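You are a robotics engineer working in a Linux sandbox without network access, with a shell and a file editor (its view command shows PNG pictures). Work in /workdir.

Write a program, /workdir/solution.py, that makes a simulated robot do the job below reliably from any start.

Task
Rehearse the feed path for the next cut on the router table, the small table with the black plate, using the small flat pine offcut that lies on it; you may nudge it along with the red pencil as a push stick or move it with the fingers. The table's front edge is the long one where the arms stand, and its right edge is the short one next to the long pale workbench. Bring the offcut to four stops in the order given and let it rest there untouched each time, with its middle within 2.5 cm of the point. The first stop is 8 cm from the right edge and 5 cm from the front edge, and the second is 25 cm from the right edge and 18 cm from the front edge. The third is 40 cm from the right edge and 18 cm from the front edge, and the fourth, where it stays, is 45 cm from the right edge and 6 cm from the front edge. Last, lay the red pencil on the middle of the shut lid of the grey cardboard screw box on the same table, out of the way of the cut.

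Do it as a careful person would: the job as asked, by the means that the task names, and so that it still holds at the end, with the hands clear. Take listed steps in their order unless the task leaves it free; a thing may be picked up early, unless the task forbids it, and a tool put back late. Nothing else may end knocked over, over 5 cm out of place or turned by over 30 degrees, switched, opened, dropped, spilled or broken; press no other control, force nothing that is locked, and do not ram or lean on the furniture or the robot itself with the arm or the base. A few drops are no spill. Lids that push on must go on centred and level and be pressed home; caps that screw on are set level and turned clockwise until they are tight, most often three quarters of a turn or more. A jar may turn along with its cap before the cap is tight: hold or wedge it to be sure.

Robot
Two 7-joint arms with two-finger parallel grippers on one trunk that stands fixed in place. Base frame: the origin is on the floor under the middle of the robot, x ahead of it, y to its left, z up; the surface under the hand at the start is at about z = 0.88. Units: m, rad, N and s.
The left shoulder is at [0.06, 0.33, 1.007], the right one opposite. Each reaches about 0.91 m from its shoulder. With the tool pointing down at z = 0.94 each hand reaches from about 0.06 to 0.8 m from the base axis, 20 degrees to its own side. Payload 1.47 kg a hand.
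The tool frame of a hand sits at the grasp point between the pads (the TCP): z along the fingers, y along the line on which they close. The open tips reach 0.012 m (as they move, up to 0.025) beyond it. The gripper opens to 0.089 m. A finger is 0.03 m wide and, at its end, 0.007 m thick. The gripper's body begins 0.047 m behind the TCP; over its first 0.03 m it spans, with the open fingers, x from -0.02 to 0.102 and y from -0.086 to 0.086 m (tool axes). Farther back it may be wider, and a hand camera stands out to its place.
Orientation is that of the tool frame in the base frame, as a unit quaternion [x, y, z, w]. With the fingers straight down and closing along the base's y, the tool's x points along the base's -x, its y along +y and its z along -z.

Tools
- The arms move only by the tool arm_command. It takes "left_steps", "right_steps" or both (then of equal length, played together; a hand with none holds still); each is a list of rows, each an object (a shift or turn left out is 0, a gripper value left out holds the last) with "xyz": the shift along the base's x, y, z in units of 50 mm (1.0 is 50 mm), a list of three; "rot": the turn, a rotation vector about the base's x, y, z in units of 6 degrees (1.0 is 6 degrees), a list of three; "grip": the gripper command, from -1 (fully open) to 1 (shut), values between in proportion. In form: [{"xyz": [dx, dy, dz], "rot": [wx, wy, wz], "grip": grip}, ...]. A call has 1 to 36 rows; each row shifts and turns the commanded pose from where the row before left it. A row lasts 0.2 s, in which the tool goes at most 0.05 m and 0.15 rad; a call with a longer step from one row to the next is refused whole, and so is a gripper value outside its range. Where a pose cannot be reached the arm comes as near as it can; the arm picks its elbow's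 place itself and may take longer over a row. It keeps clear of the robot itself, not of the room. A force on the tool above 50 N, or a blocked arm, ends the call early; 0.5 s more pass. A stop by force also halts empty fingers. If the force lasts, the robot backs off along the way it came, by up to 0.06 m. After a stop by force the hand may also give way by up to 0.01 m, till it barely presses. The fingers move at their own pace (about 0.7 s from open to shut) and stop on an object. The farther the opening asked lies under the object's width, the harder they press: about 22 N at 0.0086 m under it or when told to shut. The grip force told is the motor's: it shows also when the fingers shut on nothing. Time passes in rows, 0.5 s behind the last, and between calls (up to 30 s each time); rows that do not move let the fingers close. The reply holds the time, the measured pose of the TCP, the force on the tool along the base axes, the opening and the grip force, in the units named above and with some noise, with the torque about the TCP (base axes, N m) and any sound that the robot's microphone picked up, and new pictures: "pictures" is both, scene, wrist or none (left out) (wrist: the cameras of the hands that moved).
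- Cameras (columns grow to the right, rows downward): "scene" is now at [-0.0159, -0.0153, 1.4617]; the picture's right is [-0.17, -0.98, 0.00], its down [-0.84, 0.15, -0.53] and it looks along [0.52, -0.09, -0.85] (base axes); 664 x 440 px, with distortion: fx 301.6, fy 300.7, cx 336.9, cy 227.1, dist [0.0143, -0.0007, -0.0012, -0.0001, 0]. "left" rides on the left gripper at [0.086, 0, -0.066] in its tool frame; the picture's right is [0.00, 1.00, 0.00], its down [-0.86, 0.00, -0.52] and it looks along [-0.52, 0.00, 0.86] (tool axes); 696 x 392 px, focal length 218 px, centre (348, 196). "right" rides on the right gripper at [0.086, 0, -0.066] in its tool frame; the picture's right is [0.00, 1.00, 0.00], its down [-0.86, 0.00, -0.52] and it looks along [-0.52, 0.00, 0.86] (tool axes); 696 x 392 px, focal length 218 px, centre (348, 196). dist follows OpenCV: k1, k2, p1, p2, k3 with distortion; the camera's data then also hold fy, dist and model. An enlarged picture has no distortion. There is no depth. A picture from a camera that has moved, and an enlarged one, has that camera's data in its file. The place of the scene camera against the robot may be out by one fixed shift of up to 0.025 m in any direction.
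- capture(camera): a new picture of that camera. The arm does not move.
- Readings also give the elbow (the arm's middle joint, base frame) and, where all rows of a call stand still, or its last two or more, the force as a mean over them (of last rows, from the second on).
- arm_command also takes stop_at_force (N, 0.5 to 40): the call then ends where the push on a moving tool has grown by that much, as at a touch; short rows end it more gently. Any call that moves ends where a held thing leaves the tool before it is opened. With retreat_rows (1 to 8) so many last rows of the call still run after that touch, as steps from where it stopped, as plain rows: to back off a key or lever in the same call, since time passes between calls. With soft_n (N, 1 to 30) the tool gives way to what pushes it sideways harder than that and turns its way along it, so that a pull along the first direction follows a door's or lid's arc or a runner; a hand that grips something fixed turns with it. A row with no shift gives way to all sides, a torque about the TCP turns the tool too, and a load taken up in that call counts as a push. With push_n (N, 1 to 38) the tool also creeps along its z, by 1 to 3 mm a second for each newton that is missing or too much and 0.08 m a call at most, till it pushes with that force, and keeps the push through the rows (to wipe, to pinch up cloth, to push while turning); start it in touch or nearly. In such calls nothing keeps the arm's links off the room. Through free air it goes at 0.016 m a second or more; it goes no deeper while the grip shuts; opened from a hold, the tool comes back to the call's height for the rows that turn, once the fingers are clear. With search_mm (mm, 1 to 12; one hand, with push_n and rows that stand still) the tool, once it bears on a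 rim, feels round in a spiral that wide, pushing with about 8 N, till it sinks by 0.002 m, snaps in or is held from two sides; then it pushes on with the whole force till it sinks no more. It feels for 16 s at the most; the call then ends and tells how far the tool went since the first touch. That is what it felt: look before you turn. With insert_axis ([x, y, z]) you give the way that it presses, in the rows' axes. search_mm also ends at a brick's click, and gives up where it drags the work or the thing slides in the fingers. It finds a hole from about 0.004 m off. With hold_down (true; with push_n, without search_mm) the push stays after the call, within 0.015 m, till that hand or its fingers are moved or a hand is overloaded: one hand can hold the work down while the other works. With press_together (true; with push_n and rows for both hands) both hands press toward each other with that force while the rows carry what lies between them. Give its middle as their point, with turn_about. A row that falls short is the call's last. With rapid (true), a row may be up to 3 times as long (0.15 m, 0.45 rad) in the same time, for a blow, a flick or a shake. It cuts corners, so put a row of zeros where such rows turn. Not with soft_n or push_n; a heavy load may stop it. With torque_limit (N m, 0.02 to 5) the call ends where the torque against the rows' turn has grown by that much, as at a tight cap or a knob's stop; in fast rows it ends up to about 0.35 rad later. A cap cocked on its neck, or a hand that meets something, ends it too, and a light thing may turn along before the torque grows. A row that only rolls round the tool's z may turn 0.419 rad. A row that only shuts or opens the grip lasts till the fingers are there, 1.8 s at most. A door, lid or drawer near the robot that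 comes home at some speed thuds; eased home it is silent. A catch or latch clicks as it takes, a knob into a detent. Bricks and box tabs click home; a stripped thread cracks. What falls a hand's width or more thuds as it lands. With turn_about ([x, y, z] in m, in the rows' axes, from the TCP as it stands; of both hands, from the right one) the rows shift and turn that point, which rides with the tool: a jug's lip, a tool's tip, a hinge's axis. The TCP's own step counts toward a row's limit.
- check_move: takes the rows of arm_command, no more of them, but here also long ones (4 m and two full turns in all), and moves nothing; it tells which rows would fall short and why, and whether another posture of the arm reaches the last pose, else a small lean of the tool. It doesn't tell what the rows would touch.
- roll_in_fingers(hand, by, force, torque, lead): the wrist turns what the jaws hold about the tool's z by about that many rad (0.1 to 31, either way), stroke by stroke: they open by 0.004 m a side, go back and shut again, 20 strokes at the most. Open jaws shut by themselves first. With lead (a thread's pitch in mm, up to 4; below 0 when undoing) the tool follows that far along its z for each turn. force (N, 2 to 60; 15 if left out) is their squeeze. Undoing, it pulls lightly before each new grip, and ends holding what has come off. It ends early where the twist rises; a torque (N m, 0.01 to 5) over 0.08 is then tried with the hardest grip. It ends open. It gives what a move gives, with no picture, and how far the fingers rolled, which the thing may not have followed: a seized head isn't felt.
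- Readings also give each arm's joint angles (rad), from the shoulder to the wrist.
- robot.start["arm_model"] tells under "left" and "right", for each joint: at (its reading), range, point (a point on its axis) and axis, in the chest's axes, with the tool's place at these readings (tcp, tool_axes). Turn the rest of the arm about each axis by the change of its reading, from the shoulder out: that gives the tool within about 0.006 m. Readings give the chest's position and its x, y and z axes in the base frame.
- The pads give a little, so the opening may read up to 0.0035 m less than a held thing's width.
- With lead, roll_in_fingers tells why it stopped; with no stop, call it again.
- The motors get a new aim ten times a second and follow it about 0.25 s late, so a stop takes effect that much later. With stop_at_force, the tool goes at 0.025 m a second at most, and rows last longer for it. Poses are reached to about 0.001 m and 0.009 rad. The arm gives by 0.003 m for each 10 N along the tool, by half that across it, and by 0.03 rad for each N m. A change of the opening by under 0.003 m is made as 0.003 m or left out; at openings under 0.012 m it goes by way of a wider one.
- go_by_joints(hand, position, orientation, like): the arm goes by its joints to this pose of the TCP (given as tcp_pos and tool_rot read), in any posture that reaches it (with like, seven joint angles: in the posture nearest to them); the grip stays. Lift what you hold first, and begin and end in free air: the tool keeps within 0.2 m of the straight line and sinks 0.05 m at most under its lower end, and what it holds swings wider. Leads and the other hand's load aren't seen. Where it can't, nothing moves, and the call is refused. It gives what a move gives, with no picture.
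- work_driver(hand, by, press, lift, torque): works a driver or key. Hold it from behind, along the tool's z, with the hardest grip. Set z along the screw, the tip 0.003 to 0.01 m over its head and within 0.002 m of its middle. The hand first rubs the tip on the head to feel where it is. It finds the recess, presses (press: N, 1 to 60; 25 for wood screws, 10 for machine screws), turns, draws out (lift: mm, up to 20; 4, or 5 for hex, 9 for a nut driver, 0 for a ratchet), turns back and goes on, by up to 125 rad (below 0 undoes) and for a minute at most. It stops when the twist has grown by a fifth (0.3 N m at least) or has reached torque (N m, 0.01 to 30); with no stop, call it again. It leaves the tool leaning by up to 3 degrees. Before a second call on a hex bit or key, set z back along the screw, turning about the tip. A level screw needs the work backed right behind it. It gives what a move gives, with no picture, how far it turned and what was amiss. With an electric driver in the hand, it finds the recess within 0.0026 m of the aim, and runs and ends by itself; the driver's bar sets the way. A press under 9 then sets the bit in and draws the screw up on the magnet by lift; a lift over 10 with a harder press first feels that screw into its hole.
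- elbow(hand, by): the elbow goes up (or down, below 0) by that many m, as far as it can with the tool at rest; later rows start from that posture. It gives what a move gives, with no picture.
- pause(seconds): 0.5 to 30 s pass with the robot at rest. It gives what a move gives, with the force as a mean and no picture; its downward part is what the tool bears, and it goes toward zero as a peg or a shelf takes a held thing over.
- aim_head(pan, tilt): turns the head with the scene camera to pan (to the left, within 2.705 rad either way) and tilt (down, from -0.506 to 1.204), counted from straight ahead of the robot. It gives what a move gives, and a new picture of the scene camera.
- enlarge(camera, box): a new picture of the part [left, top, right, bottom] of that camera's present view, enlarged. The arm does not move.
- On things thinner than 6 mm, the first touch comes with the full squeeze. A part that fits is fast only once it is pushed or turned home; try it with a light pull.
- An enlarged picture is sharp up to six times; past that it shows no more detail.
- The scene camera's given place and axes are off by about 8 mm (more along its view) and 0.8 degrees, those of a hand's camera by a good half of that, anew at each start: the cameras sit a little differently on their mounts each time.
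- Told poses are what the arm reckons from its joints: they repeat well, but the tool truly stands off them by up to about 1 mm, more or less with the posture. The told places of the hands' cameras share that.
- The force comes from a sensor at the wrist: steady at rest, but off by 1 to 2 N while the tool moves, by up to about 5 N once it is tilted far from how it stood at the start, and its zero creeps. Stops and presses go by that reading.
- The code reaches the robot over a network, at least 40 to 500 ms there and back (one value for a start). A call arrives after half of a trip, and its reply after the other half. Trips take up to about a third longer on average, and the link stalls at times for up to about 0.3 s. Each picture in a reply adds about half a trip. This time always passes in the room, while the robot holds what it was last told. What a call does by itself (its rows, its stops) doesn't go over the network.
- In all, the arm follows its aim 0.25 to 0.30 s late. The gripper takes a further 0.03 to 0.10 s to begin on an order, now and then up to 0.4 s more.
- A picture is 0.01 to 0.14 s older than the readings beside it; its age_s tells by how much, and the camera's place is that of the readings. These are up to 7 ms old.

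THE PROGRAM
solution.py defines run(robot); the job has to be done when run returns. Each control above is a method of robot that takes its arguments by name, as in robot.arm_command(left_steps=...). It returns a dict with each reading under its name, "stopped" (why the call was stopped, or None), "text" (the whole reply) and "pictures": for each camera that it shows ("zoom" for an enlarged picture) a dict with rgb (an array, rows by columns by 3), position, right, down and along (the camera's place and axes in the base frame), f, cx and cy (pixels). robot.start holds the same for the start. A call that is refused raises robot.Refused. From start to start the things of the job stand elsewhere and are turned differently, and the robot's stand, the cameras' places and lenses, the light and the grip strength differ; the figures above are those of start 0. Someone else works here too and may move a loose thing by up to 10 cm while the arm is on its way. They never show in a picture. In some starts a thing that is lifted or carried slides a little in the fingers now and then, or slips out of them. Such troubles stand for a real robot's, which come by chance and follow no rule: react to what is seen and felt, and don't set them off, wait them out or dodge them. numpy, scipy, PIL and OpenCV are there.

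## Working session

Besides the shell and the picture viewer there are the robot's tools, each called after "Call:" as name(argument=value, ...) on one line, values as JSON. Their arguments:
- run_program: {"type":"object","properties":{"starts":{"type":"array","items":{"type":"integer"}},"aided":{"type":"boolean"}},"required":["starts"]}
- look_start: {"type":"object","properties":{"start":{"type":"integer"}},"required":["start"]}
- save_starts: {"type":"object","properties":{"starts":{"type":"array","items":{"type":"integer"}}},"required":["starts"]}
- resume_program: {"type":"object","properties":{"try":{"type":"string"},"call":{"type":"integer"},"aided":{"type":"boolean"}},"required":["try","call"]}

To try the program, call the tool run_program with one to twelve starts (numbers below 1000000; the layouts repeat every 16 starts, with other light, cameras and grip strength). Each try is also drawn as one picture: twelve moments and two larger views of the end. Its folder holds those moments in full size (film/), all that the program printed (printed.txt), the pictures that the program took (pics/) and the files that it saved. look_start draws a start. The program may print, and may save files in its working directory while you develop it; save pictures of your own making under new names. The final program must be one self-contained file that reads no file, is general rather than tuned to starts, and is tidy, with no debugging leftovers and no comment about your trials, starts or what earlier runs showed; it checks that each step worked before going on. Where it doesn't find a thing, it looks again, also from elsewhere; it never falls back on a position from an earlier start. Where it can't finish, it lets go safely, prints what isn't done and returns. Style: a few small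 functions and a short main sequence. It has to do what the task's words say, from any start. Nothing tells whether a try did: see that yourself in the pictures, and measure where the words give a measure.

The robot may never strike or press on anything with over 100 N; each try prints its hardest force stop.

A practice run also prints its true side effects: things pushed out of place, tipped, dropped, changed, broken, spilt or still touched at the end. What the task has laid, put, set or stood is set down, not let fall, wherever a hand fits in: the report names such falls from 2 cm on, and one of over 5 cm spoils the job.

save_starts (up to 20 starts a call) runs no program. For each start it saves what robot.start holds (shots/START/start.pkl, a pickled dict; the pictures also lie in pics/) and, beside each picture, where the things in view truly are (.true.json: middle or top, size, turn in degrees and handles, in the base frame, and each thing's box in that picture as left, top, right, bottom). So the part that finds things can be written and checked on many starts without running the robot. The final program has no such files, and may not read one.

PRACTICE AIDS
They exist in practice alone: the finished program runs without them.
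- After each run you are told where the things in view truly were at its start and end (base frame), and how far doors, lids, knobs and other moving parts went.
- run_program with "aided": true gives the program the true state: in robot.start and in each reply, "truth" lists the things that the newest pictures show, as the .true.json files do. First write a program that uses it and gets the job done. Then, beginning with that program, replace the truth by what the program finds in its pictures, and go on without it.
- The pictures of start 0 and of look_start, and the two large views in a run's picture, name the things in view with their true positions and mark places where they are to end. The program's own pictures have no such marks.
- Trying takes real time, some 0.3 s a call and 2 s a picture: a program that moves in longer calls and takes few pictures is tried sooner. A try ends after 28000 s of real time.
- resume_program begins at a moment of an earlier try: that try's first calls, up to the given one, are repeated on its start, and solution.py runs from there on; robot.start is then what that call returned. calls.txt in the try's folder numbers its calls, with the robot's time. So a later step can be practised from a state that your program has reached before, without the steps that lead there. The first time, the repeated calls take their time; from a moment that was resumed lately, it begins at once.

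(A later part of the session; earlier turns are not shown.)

View /workdir/runs/005_start12/film.png

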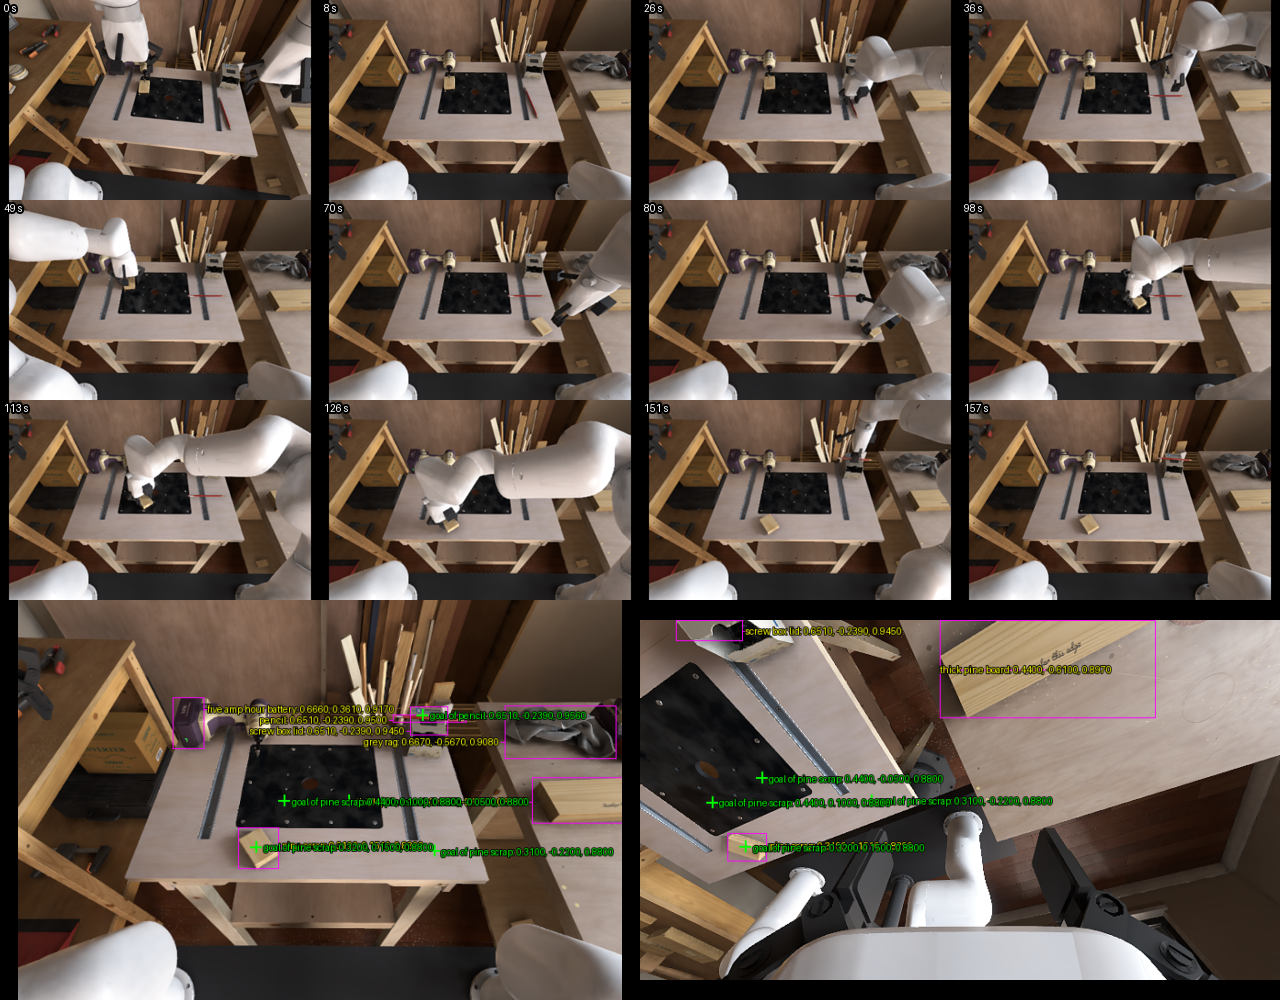

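```bash
cd /workdir; cat > my/show.py <<'E'
import sys,pickle,numpy as np,cv2
log=pickle.load(open(sys.argv[1]+'/log.pkl','rb'))
idx=[int(a) for a in sys.argv[2:]] or range(len(log))
ims=[]
for i in idx:
    im=cv2.resize(log[i][1]['rgb'],(464,261),interpolation=cv2.INTER_AREA).copy()
    cv2.putText(im,f'{i} {log[i][0]}',(3,14),0,0.5,(255,255,0),1); ims.append(im)
while len(ims)%3: ims.append(ims[0]*0)
cv2.imwrite('my/m.png',np.vstack([np.hstack(ims[i:i+3]) for i in range(0,len(ims),3)])[...,::-1])
print([(i,l[0]) for i,l in enumerate(log)])
E
grep -E "MOVED| at |REFUS|^grip" runs/005_start*/printed.txt | cut -c1-220; python3 my/show.py runs/005_start12 1 2 3 4 5 6 7 8 9 10 11 24 25 26 27 28 29 30
```

```text
runs/005_start1/printed.txt:grip 0 0.0077 27.3 [-0.3, -0.4, 0.3] None 28.4
runs/005_start1/printed.txt:grip 0.03 0.0301 0.0 [-0.2, -0.3, -0.3] None 37.3
runs/005_start1/printed.txt:pencil at {'name': 'pencil', 'centre': [0.42, -0.189, 0.884], 'size': [0.172, 0.008, 0.008], 'yaw': 90.0, 'tilt': 0, 'foot_top_z': [0.88, 0.888]} goal [ 0.42 -0.19]
runs/005_start1/printed.txt:grip 0 0.05 27.7 [-0.2, -0.5, 0.3] None 47.8
runs/005_start1/printed.txt:grip 0.078 0.078 0.0 [0.3, -0.4, 0.2] None 56.1
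runs/005_start1/printed.txt:pine scrap at {'name': 'pine scrap', 'centre': [0.259, -0.219, 0.889], 'size': [0.07, 0.05, 0.018], 'yaw': 84.0, 'tilt': 0, 'foot_top_z': [0.88, 0.898]} goal [ 0.26 -0.22]
runs/005_start1/printed.txt:grip 0 0.0504 27.4 [-0.2, -0.3, 0.1] None 65.2
runs/005_start1/printed.txt:grip 0.078 0.078 0.0 [-0.6, -1.1, 0.1] None 72.9
runs/005_start1/printed.txt:pine scrap at {'name': 'pine scrap', 'centre': [0.39, -0.049, 0.889], 'size': [0.07, 0.05, 0.018], 'yaw': 84.0, 'tilt': 0, 'foot_top_z': [0.88, 0.898]} goal [ 0.39 -0.05]
runs/005_start1/printed.txt:grip 0 0.05 28.0 [-0.5, -0.6, 0.2] None 82.0
runs/005_start1/printed.txt:grip 0.078 0.078 0.0 [-0.1, -0.3, -0.3] None 89.5
runs/005_start1/printed.txt:pine scrap at {'name': 'pine scrap', 'centre': [0.39, 0.1, 0.889], 'size': [0.07, 0.05, 0.018], 'yaw': 84.0, 'tilt': 0, 'foot_top_z': [0.88, 0.898]} goal [0.39 0.1 ]
runs/005_start1/printed.txt:grip 0 0.05 28.2 [0.2, -0.3, 0.0] None 99.8
runs/005_start1/printed.txt:grip 0.078 0.078 0.1 [0.1, -0.5, 0.2] None 106.8
runs/005_start1/printed.txt:pine scrap at {'name': 'pine scrap', 'centre': [0.27, 0.149, 0.889], 'size': [0.07, 0.05, 0.018], 'yaw': 84.0, 'tilt': 0, 'foot_top_z': [0.88, 0.898]} goal [0.27 0.15]
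runs/005_start1/printed.txt:grip 0 0.0073 27.9 [-0.5, -0.2, 2.3] None 120.0
runs/005_start1/printed.txt:grip 0.03 0.0301 0.1 [-0.3, -0.3, 0.0] None 130.4
runs/005_start1/printed.txt:pencil at {'name': 'pencil', 'centre': [0.599, -0.239, 0.95], 'size': [0.172, 0.008, 0.008], 'yaw': 84.0, 'tilt': 9, 'foot_top_z': [0.945, 0.954]} goal [ 0.601 -0.239]
runs/005_start12/printed.txt:grip 0 0.0076 28.0 [0.5, 0.2, -0.1] None 26.9
runs/005_start12/printed.txt:grip 0.03 0.03 0.1 [0.1, 0.0, -0.1] None 34.5
runs/005_start12/printed.txt:pencil at {'name': 'pencil', 'centre': [0.47, -0.188, 0.884], 'size': [0.172, 0.008, 0.008], 'yaw': -90.0, 'tilt': 0, 'foot_top_z': [0.88, 0.888]} goal [ 0.47 -0.19]
runs/005_start12/printed.txt:grip 0 0.05 27.6 [-0.1, -0.2, 0.1] None 51.0
runs/005_start12/printed.txt:grip 0.078 0.078 0.0 [0.1, -0.2, 0.2] None 61.1
runs/005_start12/printed.txt:pine scrap at {'name': 'pine scrap', 'centre': [0.31, -0.22, 0.889], 'size': [0.07, 0.05, 0.018], 'yaw': 29.0, 'tilt': 0, 'foot_top_z': [0.88, 0.898]} goal [ 0.31 -0.22]
runs/005_start12/printed.txt:MOVED at low pine scrap
runs/005_start12/printed.txt:grip 0 0.05 27.7 [0.2, 0.0, 0.3] None 80.1
runs/005_start12/printed.txt:grip 0 0.05 28.3 [0.5, 0.0, 0.6] None 92.4
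runs/005_start12/printed.txt:grip 0.078 0.078 0.0 [0.1, 0.1, 0.2] None 98.5
runs/005_start12/printed.txt:pine scrap at {'name': 'pine scrap', 'centre': [0.439, -0.05, 0.889], 'size': [0.07, 0.05, 0.018], 'yaw': 37.0, 'tilt': 0, 'foot_top_z': [0.88, 0.898]} goal [ 0.44 -0.05]
runs/005_start12/printed.txt:grip 0 0.05 27.4 [0.0, 0.3, 0.4] None 106.8
runs/005_start12/printed.txt:grip 0.078 0.078 0.0 [0.5, 0.0, 0.4] None 113.8
runs/005_start12/printed.txt:pine scrap at {'name': 'pine scrap', 'centre': [0.439, 0.1, 0.889], 'size': [0.07, 0.05, 0.018], 'yaw': 37.0, 'tilt': 0, 'foot_top_z': [0.88, 0.898]} goal [0.44 0.1 ]
runs/005_start12/printed.txt:grip 0 0.05 27.6 [0.3, 0.1, 0.5] None 122.3
runs/005_start12/printed.txt:grip 0.078 0.078 0.1 [0.2, 0.3, 0.5] None 129.3
runs/005_start12/printed.txt:pine scrap at {'name': 'pine scrap', 'centre': [0.319, 0.151, 0.889], 'size': [0.07, 0.05, 0.018], 'yaw': 37.0, 'tilt': 0, 'foot_top_z': [0.88, 0.898]} goal [0.32 0.15]
runs/005_start12/printed.txt:grip 0 0.0076 27.3 [0.4, 0.1, 0.2] None 141.7
runs/005_start12/printed.txt:grip 0.03 0.03 0.1 [0.3, 0.2, 0.7] None 151.3
runs/005_start12/printed.txt:pencil at {'name': 'pencil', 'centre': [0.651, -0.239, 0.95], 'size': [0.172, 0.008, 0.008], 'yaw': -96.0, 'tilt': 9, 'foot_top_z': [0.945, 0.954]} goal [ 0.651 -0.239]
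[(0, 'scene'), (1, 'survey0'), (2, 'survey1'), (3, 'survey2'), (4, 'pencil hover'), (5, 'pencil low'), (6, 'pencil held'), (7, 'pencil put'), (8, 'pine scrap hover'), (9, 'pine scrap low'), (10, 'pine scrap held'), (11, 'pine scrap put'), (12, 'pine scrap hover'), (13, 'pine scrap low'), (14, 'pine scrap hover'), (15, 'pine scrap low'), (16, 'pine scrap held'), (17, 'lost'), (18, 'pine scrap hover'), (19, 'pine scrap low'), (20, 'pine scrap held'), (21, 'pine scrap put'), (22, 'pine scrap hover'), (23, 'pine scrap low'), (24, 'pine scrap held'), (25, 'pine scrap put'), (26, 'pine scrap hover'), (27, 'pine scrap low'), (28, 'pine scrap held'), (29, 'pine scrap put'), (30, 'lid'), (31, 'pencil hover'), (32, 'pencil low'), (33, 'pencil held'), (34, 'lid held'), (35, 'pencil put'), (36, 'end')]
```

View /workdir/my/m.png

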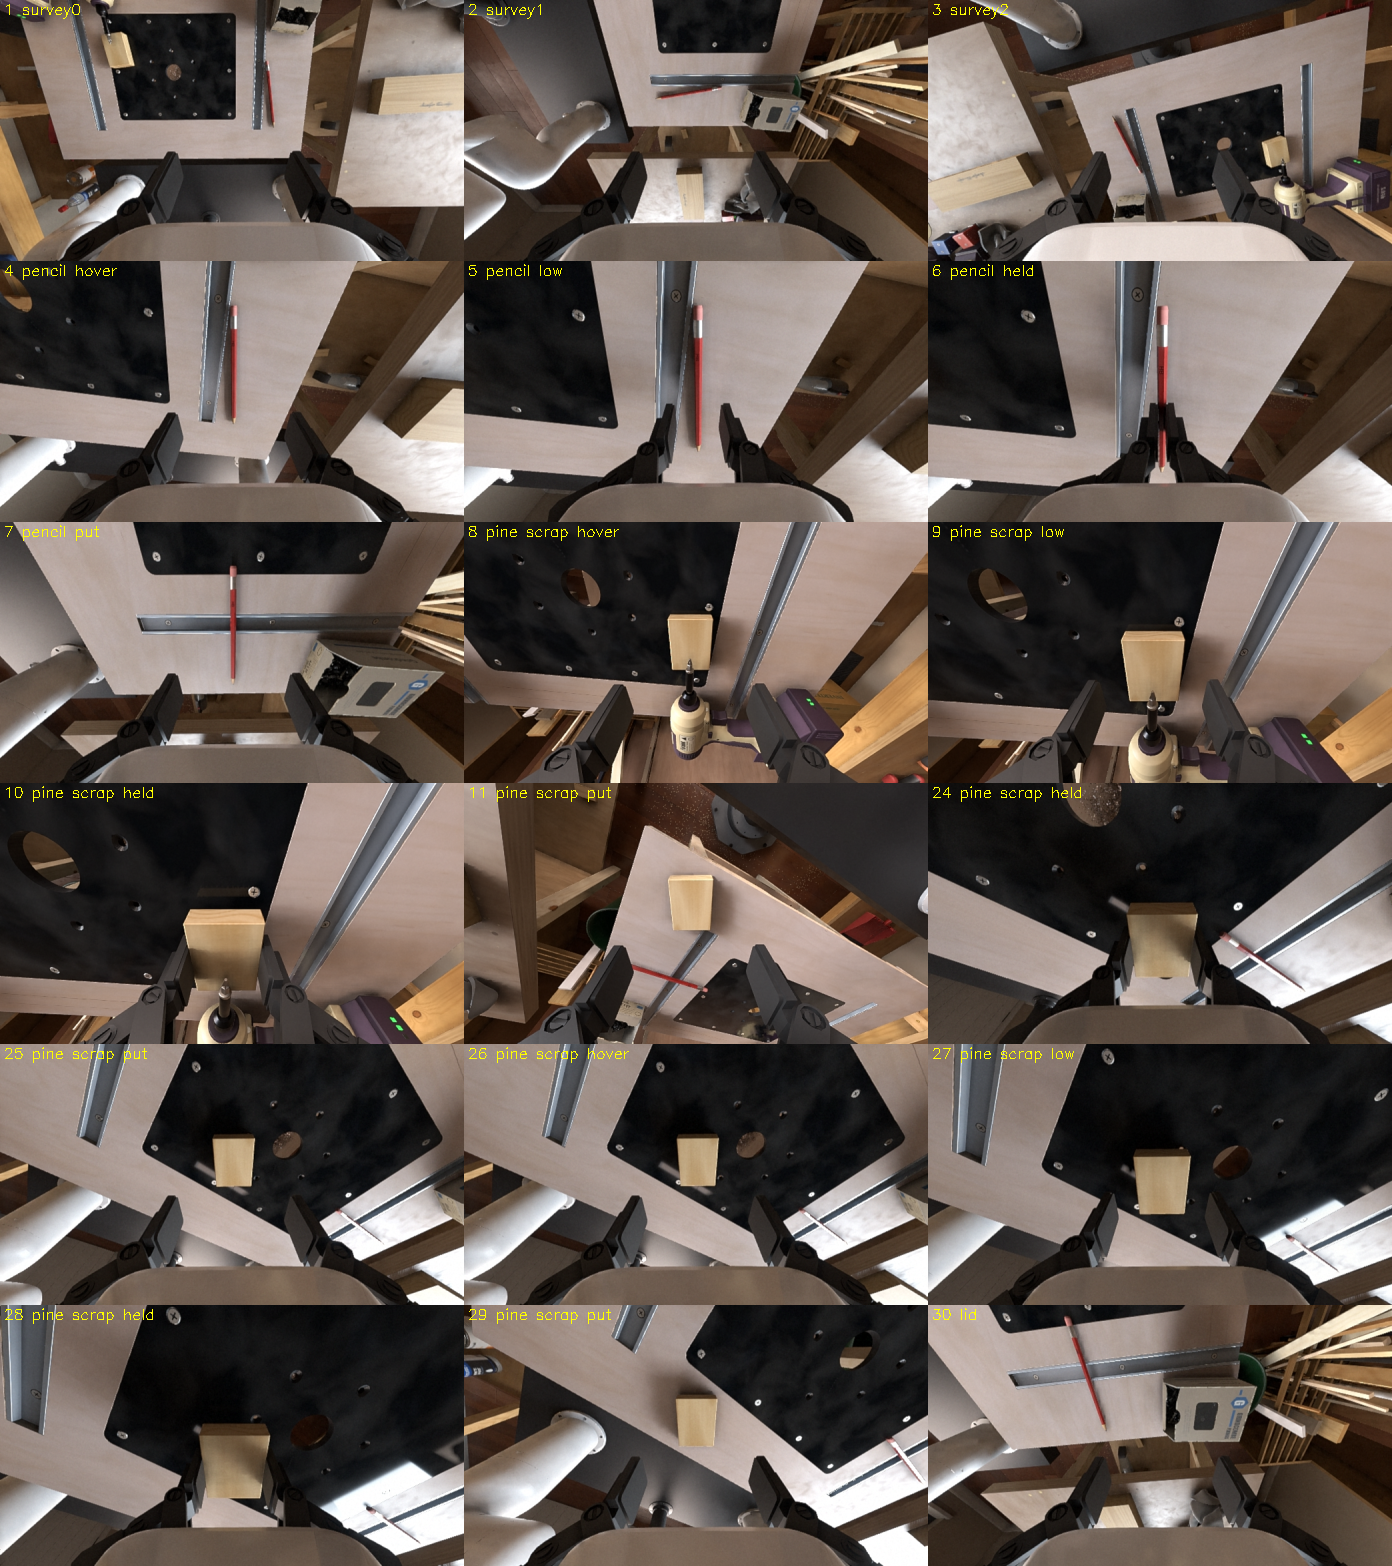

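```bash
cd /workdir; grep -n -B4 -A26 "MOVED" runs/005_start12/printed.txt | cut -c1-230 | grep -v -E "left_|chest|head|elbow:|joint"; python3 -c "
import pickle
for l in pickle.load(open('runs/005_start12/log.pkl','rb'))[11:22]: print(l[0],l[2]['pine scrap']['centre'],l[2]['pine scrap']['yaw'],l[2]['pine scrap']['tilt'])"
```

```text
33-left jump [0.36 0.45 1.18] -> [0.3607 0.4493 1.18  ] rot err 0.005 None [-0.384, -0.443, 0.002, 1.85, 0.005, 1.731, 0.019] [-0.013, 0.301, 1.294] [0.1, -0.2, 0.2] 0.0888 67.7
34-right jump [ 0.2642 -0.2401  1.06  ] -> [ 0.2635 -0.2397  1.0595] rot err 0.003 None [0.405, -0.895, 0.009, 2.473, 0.005, 1.566, -0.096] [-0.12, -0.407, 1.2308] [0.5, -0.2, 0.2] 0.0888 69.7
35-right move [ 0.31 -0.22  0.99] -> [ 0.3105 -0.2206  0.9899] rot err 0.002 None [0.4, -0.716, 0.01, 2.581, 0.007, 1.278, -0.099] [-0.081, -0.3888, 1.263] [0.3, -0.3, -0.3] 0.0888 70.9
36-right move [ 0.31  -0.22   0.935] -> [ 0.3094 -0.2196  0.9358] rot err 0.001 None [0.4, -0.682, 0.016, 2.719, 0.01, 1.105, -0.098] [-0.0728, -0.3851, 1.2678] [0.3, 0.0, 0.2] 0.0776 72.2
37:MOVED at low pine scrap
38-right move [ 0.31 -0.22  0.99] -> [ 0.3105 -0.2201  0.9897] rot err 0.004 None [0.396, -0.719, 0.014, 2.587, 0.009, 1.271, -0.101] [-0.0821, -0.3891, 1.262] [0.4, -0.1, -0.1] 0.0776 73.5
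39-right move [ 0.303 -0.255  0.99 ] -> [ 0.3026 -0.2549  0.9899] rot err 0.003 None [0.382, -0.796, -0.066, 2.623, -0.045, 1.316, -0.248] [-0.099, -0.3979, 1.2491] [0.3, 0.1, -0.1] 0.0888 74.9
40-right move [ 0.303 -0.255  0.935] -> [ 0.3039 -0.2551  0.9358] rot err 0.002 None [0.377, -0.763, -0.07, 2.763, -0.052, 1.143, -0.248] [-0.0921, -0.394, 1.2551] [0.3, -0.1, 0.3] 0.0776 76.2
41-right move [ 0.303 -0.255  0.906] -> [ 0.3027 -0.2546  0.9053] rot err 0.001 None [0.374, -0.73, -0.073, 2.836, -0.056, 1.035, -0.246] [-0.0838, -0.3908, 1.2599] [0.4, 0.1, 0.5] 0.0776 78.3
42-grip 0 0.05 27.7 [0.2, 0.0, 0.3] None 80.1
43-right move [ 0.303 -0.255  0.92 ] -> [ 0.3024 -0.2555  0.9201] rot err 0.001 None [0.374, -0.754, -0.07, 2.805, -0.054, 1.089, -0.248] [-0.0899, -0.3927, 1.256] [0.2, 0.1, 0.0] 0.05 81.2
44-right move [ 0.44 -0.05  0.92] -> [ 0.438  -0.0541  0.9227] rot err 0.0 stopped in row 13 (right hand): the held thing left the tool; the commanded pose is now the measured one [0.497, 0.044, 0.134, 2.122, -0.007, 0.976, 0.04] 
45-t: 84.9
54-right_tcp_pos: [0.438, -0.0541, 0.9227]
55-right_tool_rot: [0.956, 0.293, 0.0, 0.0]
56-right_wrist_force: [0.5, 0.3, 2.2]
57-right_wrist_torque: [0.02, 0.08, 0.0]
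58-right_width: 0.0184
59-right_grip_force: 1.7
pine scrap put [0.31, -0.22, 0.889] 29.0 0
pine scrap hover [0.31, -0.22, 0.889] 29.0 0
pine scrap low [0.303, -0.255, 0.889] 34.0 0
pine scrap hover [0.303, -0.255, 0.889] 34.0 0
pine scrap low [0.303, -0.255, 0.889] 34.0 0
pine scrap held [0.302, -0.255, 0.904] 34.0 0
lost [0.424, -0.083, 0.889] 37.0 0
pine scrap hover [0.424, -0.083, 0.889] 37.0 0
pine scrap low [0.424, -0.083, 0.889] 37.0 0
pine scrap held [0.423, -0.083, 0.904] 37.0 1
pine scrap put [0.439, -0.05, 0.889] 37.0 0
```

Call:
run_program(starts=[0,2,3,4,5,6,7,8,9,10,11,13], aided=true)

```text
start 0: the program ran to its end; ended at 155 s after 101 calls; force stops 0; side effects: none; picture: runs/006_start0/film.png
truly, at the start (base frame, m): pine scrap middle [0.24, -0.205, 0.889], turned -83.0 degrees; router table front edge top [0.25, 0.0, 0.88], turned -90.0 degrees; black insert plate top [0.4, 0.0, 0.88], turned -90.0 degrees; router table top top [0.4, 0.0, 0.88], turned -90.0 degrees; pencil middle [0.341, -0.337, 0.884], turned -178.0 degrees; screw box lid middle [0.601, -0.289, 0.945], turned to -0.0 degrees (shut 0.0, open 150.0); front left middle plate screw middle [0.338, 0.049, 0.873], slid to -0.0 (shut 0.0, open 0.008); front right middle plate screw middle [0.337, -0.047, 0.873], slid to -0.0 (shut 0.0, open 0.008); front left corner plate screw middle [0.338, 0.145, 0.873], slid to -0.0 (shut 0.0, open 0.008); cream driver bit middle [0.557, 0.133, 0.909], turned to -0.0 degrees (shut 0.0, open 360.0); front right corner plate screw middle [0.337, -0.143, 0.873], slid to -0.0 (shut 0.0, open 0.008); cream driver trigger middle [0.61, 0.185, 0.911], slid to -0.0 (shut 0.0, open 0.008); screw box middle [0.592, -0.288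, 0.912], turned -96.0 degrees; cream driver direction switch middle [0.631, 0.174, 0.907], slid to -0.004 (shut -0.004, open 0.004); impact driver middle [0.633, 0.198, 0.915], turned -85.0 degrees; thick pine board middle [0.39, -0.66, 0.897], turned -87.0 degrees
truly, at the end (base frame, m): pine scrap middle [0.27, 0.1, 0.889], turned -83.0 degrees; router table front edge top [0.25, 0.0, 0.88], turned -90.0 degrees; black insert plate top [0.4, 0.0, 0.88], turned -90.0 degrees; router table top top [0.4, 0.0, 0.88], turned -90.0 degrees; pencil middle [0.603, -0.289, 0.95], turned -96.0 degrees; screw box lid middle [0.601, -0.289, 0.945], turned to -0.0 degrees (shut 0.0, open 150.0); thick pine board middle [0.39, -0.66, 0.897], turned -87.0 degrees; five amp hour battery middle [0.616, 0.31, 0.917], turned -85.0 degrees; screw box middle [0.592, -0.288, 0.912], turned -96.0 degrees; grey rag middle [0.617, -0.617, 0.908], its own corners [[0.582, -0.555, 0.885], [0.681, -0.627, 0.887], [0.522, -0.73, 0.915], [0.654, -0.593, 0.944]], 20% lying open; front left corner plate screw middle [0.338, 0.145, 0.873], slid to -0.0 (shut 0.0, open 0.008); front right corner plate screw middle [0.337, -0.143, 0.873], slid to -0.0 (shut 0.0, open 0.008)
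truly, parts that move: screw box lid turns from 0 (shut) to 150 (open) degrees: -0 at the start, -0 to -0 on the way, -0 at the end; front left middle plate screw slides from 0 (shut) to 8 (open) mm: -0 at the start, -0 to -0 on the way, -0 at the end; front right middle plate screw slides from 0 (shut) to 8 (open) mm: -0 at the start, -0 to -0 on the way, -0 at the end; front left corner plate screw slides from 0 (shut) to 8 (open) mm: -0 at the start, -0 to -0 on the way, -0 at the end; cream driver bit turns from 0 (shut) to 360 (open) degrees: -0 at the start, -0 to -0 on the way, -0 at the end; front right corner plate screw slides from 0 (shut) to 8 (open) mm: -0 at the start, -0 to -0 on the way, -0 at the end; cream driver trigger slides from 0 (shut) to 8 (open) mm: -0 at the start, -0 to -0 on the way, -0 at the end; cream driver direction switch slides from -4 (shut) to 4 (open) mm: -4 at the start, -4 to -4 on the way, -4 at the end
ove [ 0.42 -0.24  0.99] -> [ 0.4198 -0.2409  0.9904] rot err 0.008 None [0.346, -0.351, -0.087, 2.323, -0.04, 1.168, -1.293] [0.0129, -0.3518, 1.3001] [-0.1, -0.1, 0.1] 0.0888 129.4
right move [ 0.42  -0.24   0.935] -> [ 0.4201 -0.2396  0.9351] rot err 0.003 None [0.346, -0.295, -0.094, 2.438, -0.033, 0.997, -1.3] [0.028, -0.3469, 1.3029] [0.0, -0.4, -0.1] 0.0396 131.8
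right move [ 0.42  -0.24   0.906] -> [ 0.42   -0.2402  0.9051] rot err 0.003 None [0.346, -0.251, -0.098, 2.491, -0.031, 0.901, -1.304] [0.041, -0.342, 1.304] [-0.2, -0.1, 0.0] 0.0396 134.3
grip 0 0.0072 21.8 [-0.1, -0.2, 0.2] None 135.8
right move [ 0.42 -0.24  0.92] -> [ 0.4203 -0.2401  0.9208] rot err 0.005 None [0.344, -0.274, -0.098, 2.463, -0.028, 0.953, -1.304] [0.035, -0.3451, 1.303] [-0.2, -0.2, -0.3] 0.0072 137.2
right move [ 0.491 -0.289  0.92 ] -> [ 0.4909 -0.2897  0.919 ] rot err 0.003 None [0.276, -0.066, -0.178, 2.258, -0.016, 0.948, -1.36] [0.094, -0.3301, 1.3031] [0.0, 0.0, -0.2] 0.0072 139.8
right move [ 0.491 -0.289  0.985] -> [ 0.4905 -0.2884  0.9855] rot err 0.003 None [0.274, -0.136, -0.169, 2.133, -0.028, 1.143, -1.347] [0.0728, -0.335, 1.304] [0.0, -0.4, -0.5] 0.0072 141.5
right move [ 0.601 -0.289  0.985] -> [ 0.6011 -0.2892  0.9843] rot err 0.003 None [0.237, 0.237, -0.182, 1.698, 0.044, 1.211, -1.421] [0.1781, -0.311, 1.28] [-0.1, -0.3, -0.4] 0.0068 143.8
right move [ 0.601 -0.289  0.967] -> [ 0.6017 -0.289   0.971 ] rot err 0.007 stopped in row 6 (right hand): the force on the tool changed by as much as was asked; the commanded pose now lies on the row's line, as far along as the tool got [0.232, 0.246, -0.18, 1.724, 0.056, 1.175, -1.429] [0.18, -0.311, 1.2791] [0.0, -0.3, 0.5] 0.0068 146.6
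grip 0.03 0.03 0.1 [-0.1, -0.2, -0.1] None 148.1
right move [ 0.601 -0.289  1.005] -> [ 0.6    -0.2893  1.0042] rot err 0.003 None [0.232, 0.225, -0.178, 1.656, 0.04, 1.264, -1.419] [0.1751, -0.312, 1.2811] [-0.5, -0.2, -0.6] 0.03 149.3
right move [ 0.5711 -0.2913  1.055 ] -> [ 0.5714 -0.2909  1.0558] rot err 0.002 None [0.237, 0.117, -0.173, 1.648, 0.019, 1.377, -1.403] [0.1451, -0.3191, 1.2919] [0.1, 0.0, -0.2] 0.0888 151.2
pencil at {'name': 'pencil', 'centre': [0.603, -0.289, 0.95], 'size': [0.172, 0.008, 0.008], 'yaw': -96.0, 'tilt': 9, 'foot_top_z': [0.945, 0.954]} goal [ 0.601 -0.289]
right jump [ 0.36 -0.45  1.18] -> [ 0.3599 -0.4494  1.1797] rot err 0.003 None [-0.37, -0.447, -0.007, 1.852, -0.002, 1.733, 0.021] [-0.0141, -0.302, 1.2941] [0.2, -0.4, -0.4] 0.0888 154.3

start 2: the program ran to its end; ended at 150 s after 101 calls; force stops 0; side effects: none; picture: runs/006_start2/film.png
truly, at the start (base frame, m): pine scrap middle [0.554, 0.047, 0.889], turned 93.0 degrees; router table front edge top [0.25, 0.05, 0.88], turned -90.0 degrees; black insert plate top [0.4, 0.05, 0.88], turned -90.0 degrees; router table top top [0.4, 0.05, 0.88], turned -90.0 degrees; pencil middle [0.287, -0.154, 0.884], turned -49.0 degrees; screw box lid middle [0.601, -0.239, 0.945], turned to -0.0 degrees (shut 0.0, open 150.0); cream driver bit middle [0.557, 0.183, 0.909], turned to -0.0 degrees (shut 0.0, open 360.0); screw box middle [0.592, -0.238, 0.912], turned -96.0 degrees; cream driver trigger middle [0.61, 0.235, 0.911], slid to -0.0 (shut 0.0, open 0.008); impact driver middle [0.633, 0.248, 0.915], turned -85.0 degrees; five amp hour battery middle [0.616, 0.36, 0.917], turned -85.0 degrees
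truly, at the end (base frame, m): pine scrap middle [0.27, 0.15, 0.889], turned 93.0 degrees; router table front edge top [0.25, 0.05, 0.88], turned -90.0 degrees; black insert plate top [0.4, 0.05, 0.88], turned -90.0 degrees; router table top top [0.4, 0.05, 0.88], turned -90.0 degrees; pencil middle [0.599, -0.24, 0.95], turned 84.0 degrees; screw box lid middle [0.601, -0.239, 0.945], turned to -0.0 degrees (shut 0.0, open 150.0); thick pine board middle [0.39, -0.61, 0.897], turned -87.0 degrees; five amp hour battery middle [0.616, 0.36, 0.917], turned -85.0 degrees; grey rag middle [0.617, -0.567, 0.908], its own corners [[0.582, -0.505, 0.885], [0.681, -0.577, 0.887], [0.522, -0.68, 0.915], [0.654, -0.543, 0.944]], 20% lying open; screw box middle [0.592, -0.238, 0.912], turned -96.0 degrees; cream driver trigger middle [0.61, 0.235, 0.911], slid to -0.0 (shut 0.0, open 0.008); cream driver bit middle [0.557, 0.183, 0.909], turned to -0.0 degrees (shut 0.0, open 360.0); router speed dial middle [0.636, -0.71, 0.97], turned to 120.0 degrees (shut 0.0, open 240.0); trim router middle [0.637, -0.75, 1.024], turned 180.0 degrees; router switch middle [0.599, -0.75, 0.964], slid to -0.0 (shut 0.0, open 0.009); impact driver middle [0.633, 0.248, 0.915], turned -85.0 degrees
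truly, parts that move: screw box lid turns from 0 (shut) to 150 (open) degrees: -0 at the start, -0 to -0 on the way, -0 at the end; cream driver bit turns from 0 (shut) to 360 (open) degrees: -0 at the start, -0 to -0 on the way, -0 at the end; cream driver trigger slides from 0 (shut) to 8 (open) mm: -0 at the start, -0 to -0 on the way, -0 at the end; router speed dial turns from 0 (shut) to 240 (open) degrees: 120 at the start, 120 to 120 on the way, 120 at the end; router switch slides from 0 (shut) to 9 (open) mm: -0 at the start, -0 to -0 on the way, -0 at the end; right side plate screw slides from 0 (shut) to 8 (open) mm: -0 at the start, -0 to -0 on the way, -0 at the end; cream driver direction switch slides from -4 (shut) to 4 (open) mm: -4 at the start, -4 to -4 on the way, -4 at the end; front right corner plate screw slides from 0 (shut) to 8 (open) mm: -0 at the start, -0 to -0 on the way, -0 at the end
ight move [ 0.42 -0.19  0.99] -> [ 0.4197 -0.19    0.9894] rot err 0.006 None [0.988, -0.356, -0.55, 2.279, -0.201, 1.171, -1.023] [0.0501, -0.3952, 1.2971] [0.1, 0.1, 0.7] 0.0888 126.3
right move [ 0.42  -0.19   0.935] -> [ 0.4196 -0.1904  0.9356] rot err 0.008 None [0.983, -0.284, -0.581, 2.379, -0.178, 1.016, -1.056] [0.062, -0.3802, 1.3011] [0.1, 0.1, 0.5] 0.0396 128.8
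right move [ 0.42  -0.19   0.906] -> [ 0.421  -0.1892  0.9061] rot err 0.006 None [0.981, -0.239, -0.592, 2.436, -0.169, 0.906, -1.065] [0.0687, -0.369, 1.3019] [-0.4, -0.2, 0.6] 0.0396 131.3
grip 0 0.0068 23.5 [-0.5, -0.2, 0.5] None 132.8
right move [ 0.42 -0.19  0.92] -> [ 0.42   -0.1896  0.9207] rot err 0.004 None [0.976, -0.264, -0.581, 2.41, -0.171, 0.962, -1.061] [0.065, -0.3741, 1.3009] [0.0, -0.2, 0.5] 0.0064 134.0
right move [ 0.491 -0.239  0.92 ] -> [ 0.4904 -0.2394  0.9196] rot err 0.009 None [0.916, -0.063, -0.698, 2.239, -0.056, 0.942, -1.215] [0.1002, -0.3329, 1.3021] [-0.1, 0.2, 0.2] 0.0064 136.3
right move [ 0.491 -0.239  0.985] -> [ 0.4909 -0.2393  0.9851] rot err 0.005 None [0.904, -0.133, -0.663, 2.101, -0.093, 1.152, -1.185] [0.087, -0.3479, 1.3031] [-0.1, 0.0, 0.5] 0.0064 138.0
right move [ 0.601 -0.239  0.985] -> [ 0.6008 -0.238   0.9848] rot err 0.006 None [0.82, 0.332, -0.768, 1.667, 0.248, 1.239, -1.466] [0.1761, -0.2591, 1.2721] [0.0, -0.3, 0.3] 0.0064 140.1
right move [ 0.601 -0.239  0.967] -> [ 0.6013 -0.2391  0.9721] rot err 0.005 stopped in row 6 (right hand): the force on the tool changed by as much as was asked; the commanded pose now lies on the row's line, as far along as the tool got [0.819, 0.346, -0.759, 1.688, 0.246, 1.211, -1.463] [0.1789, -0.2561, 1.2701] [-0.3, -0.5, 1.2] 0.0064 142.6
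grip 0.03 0.03 0.2 [-0.2, -0.3, 0.5] None 143.8
right move [ 0.601 -0.239  1.005] -> [ 0.6005 -0.2385  1.0049] rot err 0.005 None [0.806, 0.321, -0.756, 1.618, 0.23, 1.295, -1.452] [0.1749, -0.2622, 1.2729] [-0.4, -0.4, 0.6] 0.03 145.0
right move [ 0.5714 -0.244   1.055 ] -> [ 0.5708 -0.2447  1.0547] rot err 0.005 None [0.859, 0.176, -0.764, 1.628, 0.12, 1.384, -1.386] [0.1461, -0.287, 1.2889] [0.0, 0.1, 0.4] 0.0888 146.3
pencil at {'name': 'pencil', 'centre': [0.599, -0.24, 0.95], 'size': [0.172, 0.008, 0.008], 'yaw': 84.0, 'tilt': 9, 'foot_top_z': [0.945, 0.954]} goal [ 0.601 -0.239]
right jump [ 0.36 -0.45  1.18] -> [ 0.3591 -0.4503  1.1797] rot err 0.001 None [-0.387, -0.445, 0.003, 1.854, 0.002, 1.733, 0.014] [-0.013, -0.3, 1.294] [-0.5, -0.4, 0.6] 0.0888 149.3

start 3: the program ran to its end; ended at 124 s after 101 calls; force stops 0; side effects: none; picture: runs/006_start3/film.png
truly, at the start (base frame, m): pine scrap middle [0.34, 0.102, 0.889], turned -180.0 degrees; router table front edge top [0.3, 0.05, 0.88], turned -90.0 degrees; black insert plate top [0.45, 0.05, 0.88], turned -90.0 degrees; router table top top [0.45, 0.05, 0.88], turned -90.0 degrees; pencil middle [0.287, -0.215, 0.884], turned 119.0 degrees; screw box lid middle [0.651, -0.239, 0.945], turned to -0.0 degrees (shut 0.0, open 150.0); front left middle plate screw middle [0.388, 0.099, 0.873], slid to -0.0 (shut 0.0, open 0.008); front right middle plate screw middle [0.387, 0.003, 0.873], slid to -0.0 (shut 0.0, open 0.008); front left corner plate screw middle [0.388, 0.195, 0.873], slid to -0.0 (shut 0.0, open 0.008); front right corner plate screw middle [0.387, -0.093, 0.873], slid to -0.0 (shut 0.0, open 0.008); cream driver bit middle [0.607, 0.183, 0.909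], turned to -0.0 degrees (shut 0.0, open 360.0); screw box middle [0.642, -0.238, 0.912], turned -96.0 degrees; cream driver trigger middle [0.66, 0.235, 0.911], slid to -0.0 (shut 0.0, open 0.008); impact driver middle [0.683, 0.248, 0.915], turned -85.0 degrees; thick pine board middle [0.44, -0.61, 0.897], turned -87.0 degrees; five amp hour battery middle [0.666, 0.36, 0.917], turned -85.0 degrees
truly, at the end (base frame, m): pine scrap middle [0.321, 0.151, 0.889], turned 180.0 degrees; router table front edge top [0.3, 0.05, 0.88], turned -90.0 degrees; black insert plate top [0.45, 0.05, 0.88], turned -90.0 degrees; router table top top [0.45, 0.05, 0.88], turned -90.0 degrees; pencil middle [0.651, -0.239, 0.95], turned -96.0 degrees; screw box lid middle [0.651, -0.239, 0.945], turned to -0.0 degrees (shut 0.0, open 150.0); thick pine board middle [0.44, -0.61, 0.897], turned -87.0 degrees; front left corner plate screw middle [0.388, 0.195, 0.873], slid to -0.0 (shut 0.0, open 0.008); five amp hour battery middle [0.666, 0.36, 0.917], turned -85.0 degrees; grey rag middle [0.667, -0.567, 0.908], its own corners [[0.632, -0.505, 0.885], [0.731, -0.577, 0.887], [0.572, -0.68, 0.915], [0.704, -0.543, 0.944]], 20% lying open
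truly, parts that move: screw box lid turns from 0 (shut) to 150 (open) degrees: -0 at the start, -0 to -0 on the way, -0 at the end; front left middle plate screw slides from 0 (shut) to 8 (open) mm: -0 at the start, -0 to -0 on the way, -0 at the end; front right middle plate screw slides from 0 (shut) to 8 (open) mm: -0 at the start, -0 to -0 on the way, -0 at the end; front left corner plate screw slides from 0 (shut) to 8 (open) mm: -0 at the start, -0 to -0 on the way, -0 at the end; front right corner plate screw slides from 0 (shut) to 8 (open) mm: -0 at the start, -0 to -0 on the way, -0 at the end; cream driver bit turns from 0 (shut) to 360 (open) degrees: -0 at the start, -0 to -0 on the way, -0 at the end; cream driver trigger slides from 0 (shut) to 8 (open) mm: -0 at the start, -0 to -0 on the way, -0 at the end; right side plate screw slides from 0 (shut) to 8 (open) mm: -0 at the start, -0 to -0 on the way, -0 at the end
0.47  -0.189  0.99 ] -> [ 0.4696 -0.189   0.9895] rot err 0.01 None [0.576, -0.14, -0.229, 2.124, -0.044, 1.154, -1.196] [0.0749, -0.3351, 1.3039] [-0.1, -0.2, -0.1] 0.0887 104.9
right move [ 0.47  -0.189  0.935] -> [ 0.4698 -0.1887  0.9353] rot err 0.007 None [0.569, -0.082, -0.234, 2.224, -0.023, 1.002, -1.223] [0.0891, -0.3261, 1.303] [-0.6, 0.4, -0.1] 0.0397 106.0
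right move [ 0.47  -0.189  0.906] -> [ 0.4702 -0.189   0.9065] rot err 0.009 None [0.565, -0.051, -0.236, 2.281, -0.007, 0.901, -1.237] [0.0972, -0.3209, 1.3018] [-0.1, 0.2, 0.3] 0.0397 107.9
grip 0 0.0075 27.7 [0.1, -0.1, 0.3] None 109.1
right move [ 0.47  -0.189  0.92 ] -> [ 0.4702 -0.1888  0.9197] rot err 0.008 None [0.565, -0.061, -0.23, 2.25, -0.017, 0.955, -1.22] [0.0942, -0.322, 1.3029] [-0.7, -0.2, -0.2] 0.0075 110.4
right move [ 0.541 -0.239  0.92 ] -> [ 0.5409 -0.2391  0.9199] rot err 0.003 None [0.475, 0.117, -0.298, 2.047, 0.04, 0.981, -1.311] [0.1419, -0.305, 1.2918] [-0.3, -0.1, -0.5] 0.0075 112.3
right move [ 0.541 -0.239  0.985] -> [ 0.5405 -0.2385  0.9853] rot err 0.004 None [0.471, 0.054, -0.29, 1.927, 0.016, 1.161, -1.293] [0.126, -0.3131, 1.297] [-0.4, -0.1, -0.4] 0.0075 113.7
right move [ 0.651 -0.239  0.985] -> [ 0.6516 -0.24    0.9852] rot err 0.008 None [0.433, 0.468, -0.377, 1.395, 0.173, 1.318, -1.421] [0.228, -0.2739, 1.2461] [-0.1, 0.3, -0.3] 0.0075 115.5
right move [ 0.651 -0.239  0.967] -> [ 0.651  -0.2386  0.9719] rot err 0.006 stopped in row 7 (right hand): the force on the tool changed by as much as was asked; the commanded pose now lies on the row's line, as far along as the tool got [0.438, 0.463, -0.374, 1.443, 0.171, 1.267, -1.412] [0.226, -0.2732, 1.2471] [-0.4, 0.3, 0.4] 0.0075 117.8
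grip 0.03 0.0304 0.0 [-0.4, 0.1, -0.4] None 119.0
right move [ 0.651 -0.239  1.005] -> [ 0.6508 -0.2397  1.0043] rot err 0.006 None [0.426, 0.454, -0.368, 1.36, 0.162, 1.356, -1.414] [0.2251, -0.2761, 1.2492] [0.0, 0.3, -0.7] 0.0304 119.8
right move [ 0.6213 -0.2436  1.055 ] -> [ 0.6216 -0.2433  1.056 ] rot err 0.007 None [0.445, 0.339, -0.372, 1.375, 0.122, 1.447, -1.384] [0.198, -0.2861, 1.267] [-0.3, 0.2, 0.1] 0.0887 121.0
pencil at {'name': 'pencil', 'centre': [0.651, -0.239, 0.95], 'size': [0.172, 0.008, 0.008], 'yaw': -96.0, 'tilt': 9, 'foot_top_z': [0.945, 0.954]} goal [ 0.651 -0.239]
right jump [ 0.36 -0.45  1.18] -> [ 0.3597 -0.4496  1.1802] rot err 0.007 None [-0.393, -0.449, 0.009, 1.854, 0.005, 1.731, 0.017] [-0.0131, -0.299, 1.294] [0.0, 0.0, -0.1] 0.0887 123.5

start 4: the program ran to its end; ended at 128 s after 112 calls; force stops 0; side effects: none; picture: runs/006_start4/film.png
truly, at the start (base frame, m): pine scrap middle [0.441, 0.026, 0.889], turned 95.0 degrees; router table front edge top [0.3, 0.05, 0.88], turned -90.0 degrees; black insert plate top [0.45, 0.05, 0.88], turned -90.0 degrees; router table top top [0.45, 0.05, 0.88], turned -90.0 degrees; pencil middle [0.439, -0.225, 0.884], turned -28.0 degrees; screw box lid middle [0.651, -0.239, 0.945], turned to -0.0 degrees (shut 0.0, open 150.0); cream driver bit middle [0.607, 0.183, 0.909], turned to -0.0 degrees (shut 0.0, open 360.0); front left middle plate screw middle [0.388, 0.099, 0.873], slid to -0.0 (shut 0.0, open 0.008); front right middle plate screw middle [0.387, 0.003, 0.873], slid to -0.0 (shut 0.0, open 0.008); front left corner plate screw middle [0.388, 0.195, 0.873], slid to -0.0 (shut 0.0, open 0.008); right side plate screw middle [0.5, -0.093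, 0.873], slid to -0.0 (shut 0.0, open 0.008); cream driver trigger middle [0.66, 0.235, 0.911], slid to -0.0 (shut 0.0, open 0.008); front right corner plate screw middle [0.387, -0.093, 0.873], slid to -0.0 (shut 0.0, open 0.008); impact driver middle [0.683, 0.248, 0.915], turned -85.0 degrees; five amp hour battery middle [0.666, 0.36, 0.917], turned -85.0 degrees; screw box middle [0.642, -0.238, 0.912], turned -96.0 degrees
truly, at the end (base frame, m): pine scrap middle [0.32, 0.151, 0.889], turned 93.0 degrees; router table front edge top [0.3, 0.05, 0.88], turned -90.0 degrees; black insert plate top [0.45, 0.05, 0.88], turned -90.0 degrees; router table top top [0.45, 0.05, 0.88], turned -90.0 degrees; pencil middle [0.65, -0.238, 0.95], turned 84.0 degrees; screw box lid middle [0.651, -0.239, 0.945], turned to -0.0 degrees (shut 0.0, open 150.0); thick pine board middle [0.44, -0.61, 0.897], turned -87.0 degrees; front left corner plate screw middle [0.388, 0.195, 0.873], slid to -0.0 (shut 0.0, open 0.008); five amp hour battery middle [0.666, 0.36, 0.917], turned -85.0 degrees; grey rag middle [0.667, -0.567, 0.908], its own corners [[0.632, -0.505, 0.885], [0.731, -0.577, 0.887], [0.572, -0.68, 0.915], [0.704, -0.543, 0.944]], 20% lying open
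truly, parts that move: screw box lid turns from 0 (shut) to 150 (open) degrees: -0 at the start, -0 to -0 on the way, -0 at the end; cream driver bit turns from 0 (shut) to 360 (open) degrees: -0 at the start, -0 to -0 on the way, -0 at the end; front left middle plate screw slides from 0 (shut) to 8 (open) mm: -0 at the start, -0 to -0 on the way, -0 at the end; front right middle plate screw slides from 0 (shut) to 8 (open) mm: -0 at the start, -0 to -0 on the way, -0 at the end; front left corner plate screw slides from 0 (shut) to 8 (open) mm: -0 at the start, -0 to -0 on the way, -0 at the end; right side plate screw slides from 0 (shut) to 8 (open) mm: -0 at the start, -0 to -0 on the way, -0 at the end; cream driver trigger slides from 0 (shut) to 8 (open) mm: -0 at the start, -0 to -0 on the way, -0 at the end; front right corner plate screw slides from 0 (shut) to 8 (open) mm: -0 at the start, -0 to -0 on the way, -0 at the end
.1, -0.1] 0.0889 108.7
right move [ 0.469 -0.191  0.99 ] -> [ 0.4685 -0.1921  0.9904] rot err 0.012 None [0.309, -0.143, 0.019, 2.129, -0.005, 1.154, -1.232] [0.0691, -0.326, 1.304] [0.1, -0.1, 0.0] 0.0889 110.1
right move [ 0.469 -0.191  0.935] -> [ 0.4694 -0.191   0.9352] rot err 0.008 None [0.307, -0.086, 0.016, 2.231, 0.01, 0.998, -1.253] [0.0862, -0.3212, 1.3028] [0.4, -0.3, 0.3] 0.0398 111.2
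right move [ 0.469 -0.191  0.906] -> [ 0.4684 -0.1911  0.9052] rot err 0.007 None [0.309, -0.051, 0.021, 2.288, -0.003, 0.904, -1.244] [0.0949, -0.3179, 1.3019] [0.1, -0.1, 0.2] 0.0394 113.1
grip 0 0.007 22.5 [0.2, -0.1, 0.5] None 114.3
right move [ 0.469 -0.191  0.92 ] -> [ 0.4687 -0.191   0.9206] rot err 0.005 None [0.307, -0.07, 0.021, 2.26, -0.003, 0.951, -1.236] [0.09, -0.319, 1.303] [0.3, 0.0, -0.3] 0.007 115.3
right move [ 0.541 -0.239  0.92 ] -> [ 0.5413 -0.2391  0.9197] rot err 0.007 None [0.232, 0.115, -0.049, 2.046, 0.012, 0.979, -1.288] [0.1442, -0.3129, 1.2919] [0.4, 0.0, -0.4] 0.007 116.9
right move [ 0.541 -0.239  0.985] -> [ 0.541  -0.2387  0.9847] rot err 0.008 None [0.232, 0.061, -0.044, 1.916, 0.0, 1.173, -1.278] [0.1292, -0.316, 1.2957] [0.6, -0.1, -0.3] 0.007 118.3
right move [ 0.651 -0.239  0.985] -> [ 0.6507 -0.2395  0.9848] rot err 0.006 None [0.188, 0.433, -0.051, 1.417, 0.026, 1.29, -1.328] [0.2281, -0.3011, 1.251] [0.3, 0.3, 0.1] 0.007 120.1
right move [ 0.651 -0.239  0.967] -> [ 0.6517 -0.2383  0.9711] rot err 0.008 stopped in row 6 (right hand): the force on the tool changed by as much as was asked; the commanded pose now lies on the row's line, as far along as the tool got [0.232, 0.443, -0.101, 1.442, 0.04, 1.258, -1.344] [0.2289, -0.2951, 1.249] [0.5, -0.1, 0.3] 0.0066 122.1
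grip 0.03 0.03 0.0 [0.4, 0.0, -0.2] None 123.5
right move [ 0.651 -0.239  1.005] -> [ 0.6505 -0.239   1.0061] rot err 0.005 None [0.223, 0.435, -0.098, 1.354, 0.047, 1.354, -1.339] [0.2279, -0.297, 1.251] [0.5, -0.3, 0.3] 0.03 124.4
right move [ 0.6213 -0.2436  1.055 ] -> [ 0.6216 -0.2434  1.054 ] rot err 0.004 None [0.23, 0.323, -0.096, 1.379, 0.026, 1.44, -1.33] [0.1998, -0.302, 1.268] [0.7, -0.1, -0.1] 0.0889 125.5
pencil at {'name': 'pencil', 'centre': [0.65, -0.238, 0.95], 'size': [0.172, 0.008, 0.008], 'yaw': 84.0, 'tilt': 9, 'foot_top_z': [0.945, 0.954]} goal [ 0.651 -0.239]
right jump [ 0.36 -0.45  1.18] -> [ 0.3591 -0.4496  1.1799] rot err 0.005 None [-0.38, -0.445, 0.0, 1.85, 0.0, 1.737, 0.023] [-0.0131, -0.3011, 1.2939] [0.6, 0.4, -0.2] 0.0889 127.9

start 5: the program ran to its end; ended at 102 s after 87 calls; force stops 0; side effects: none; picture: runs/006_start5/film.png
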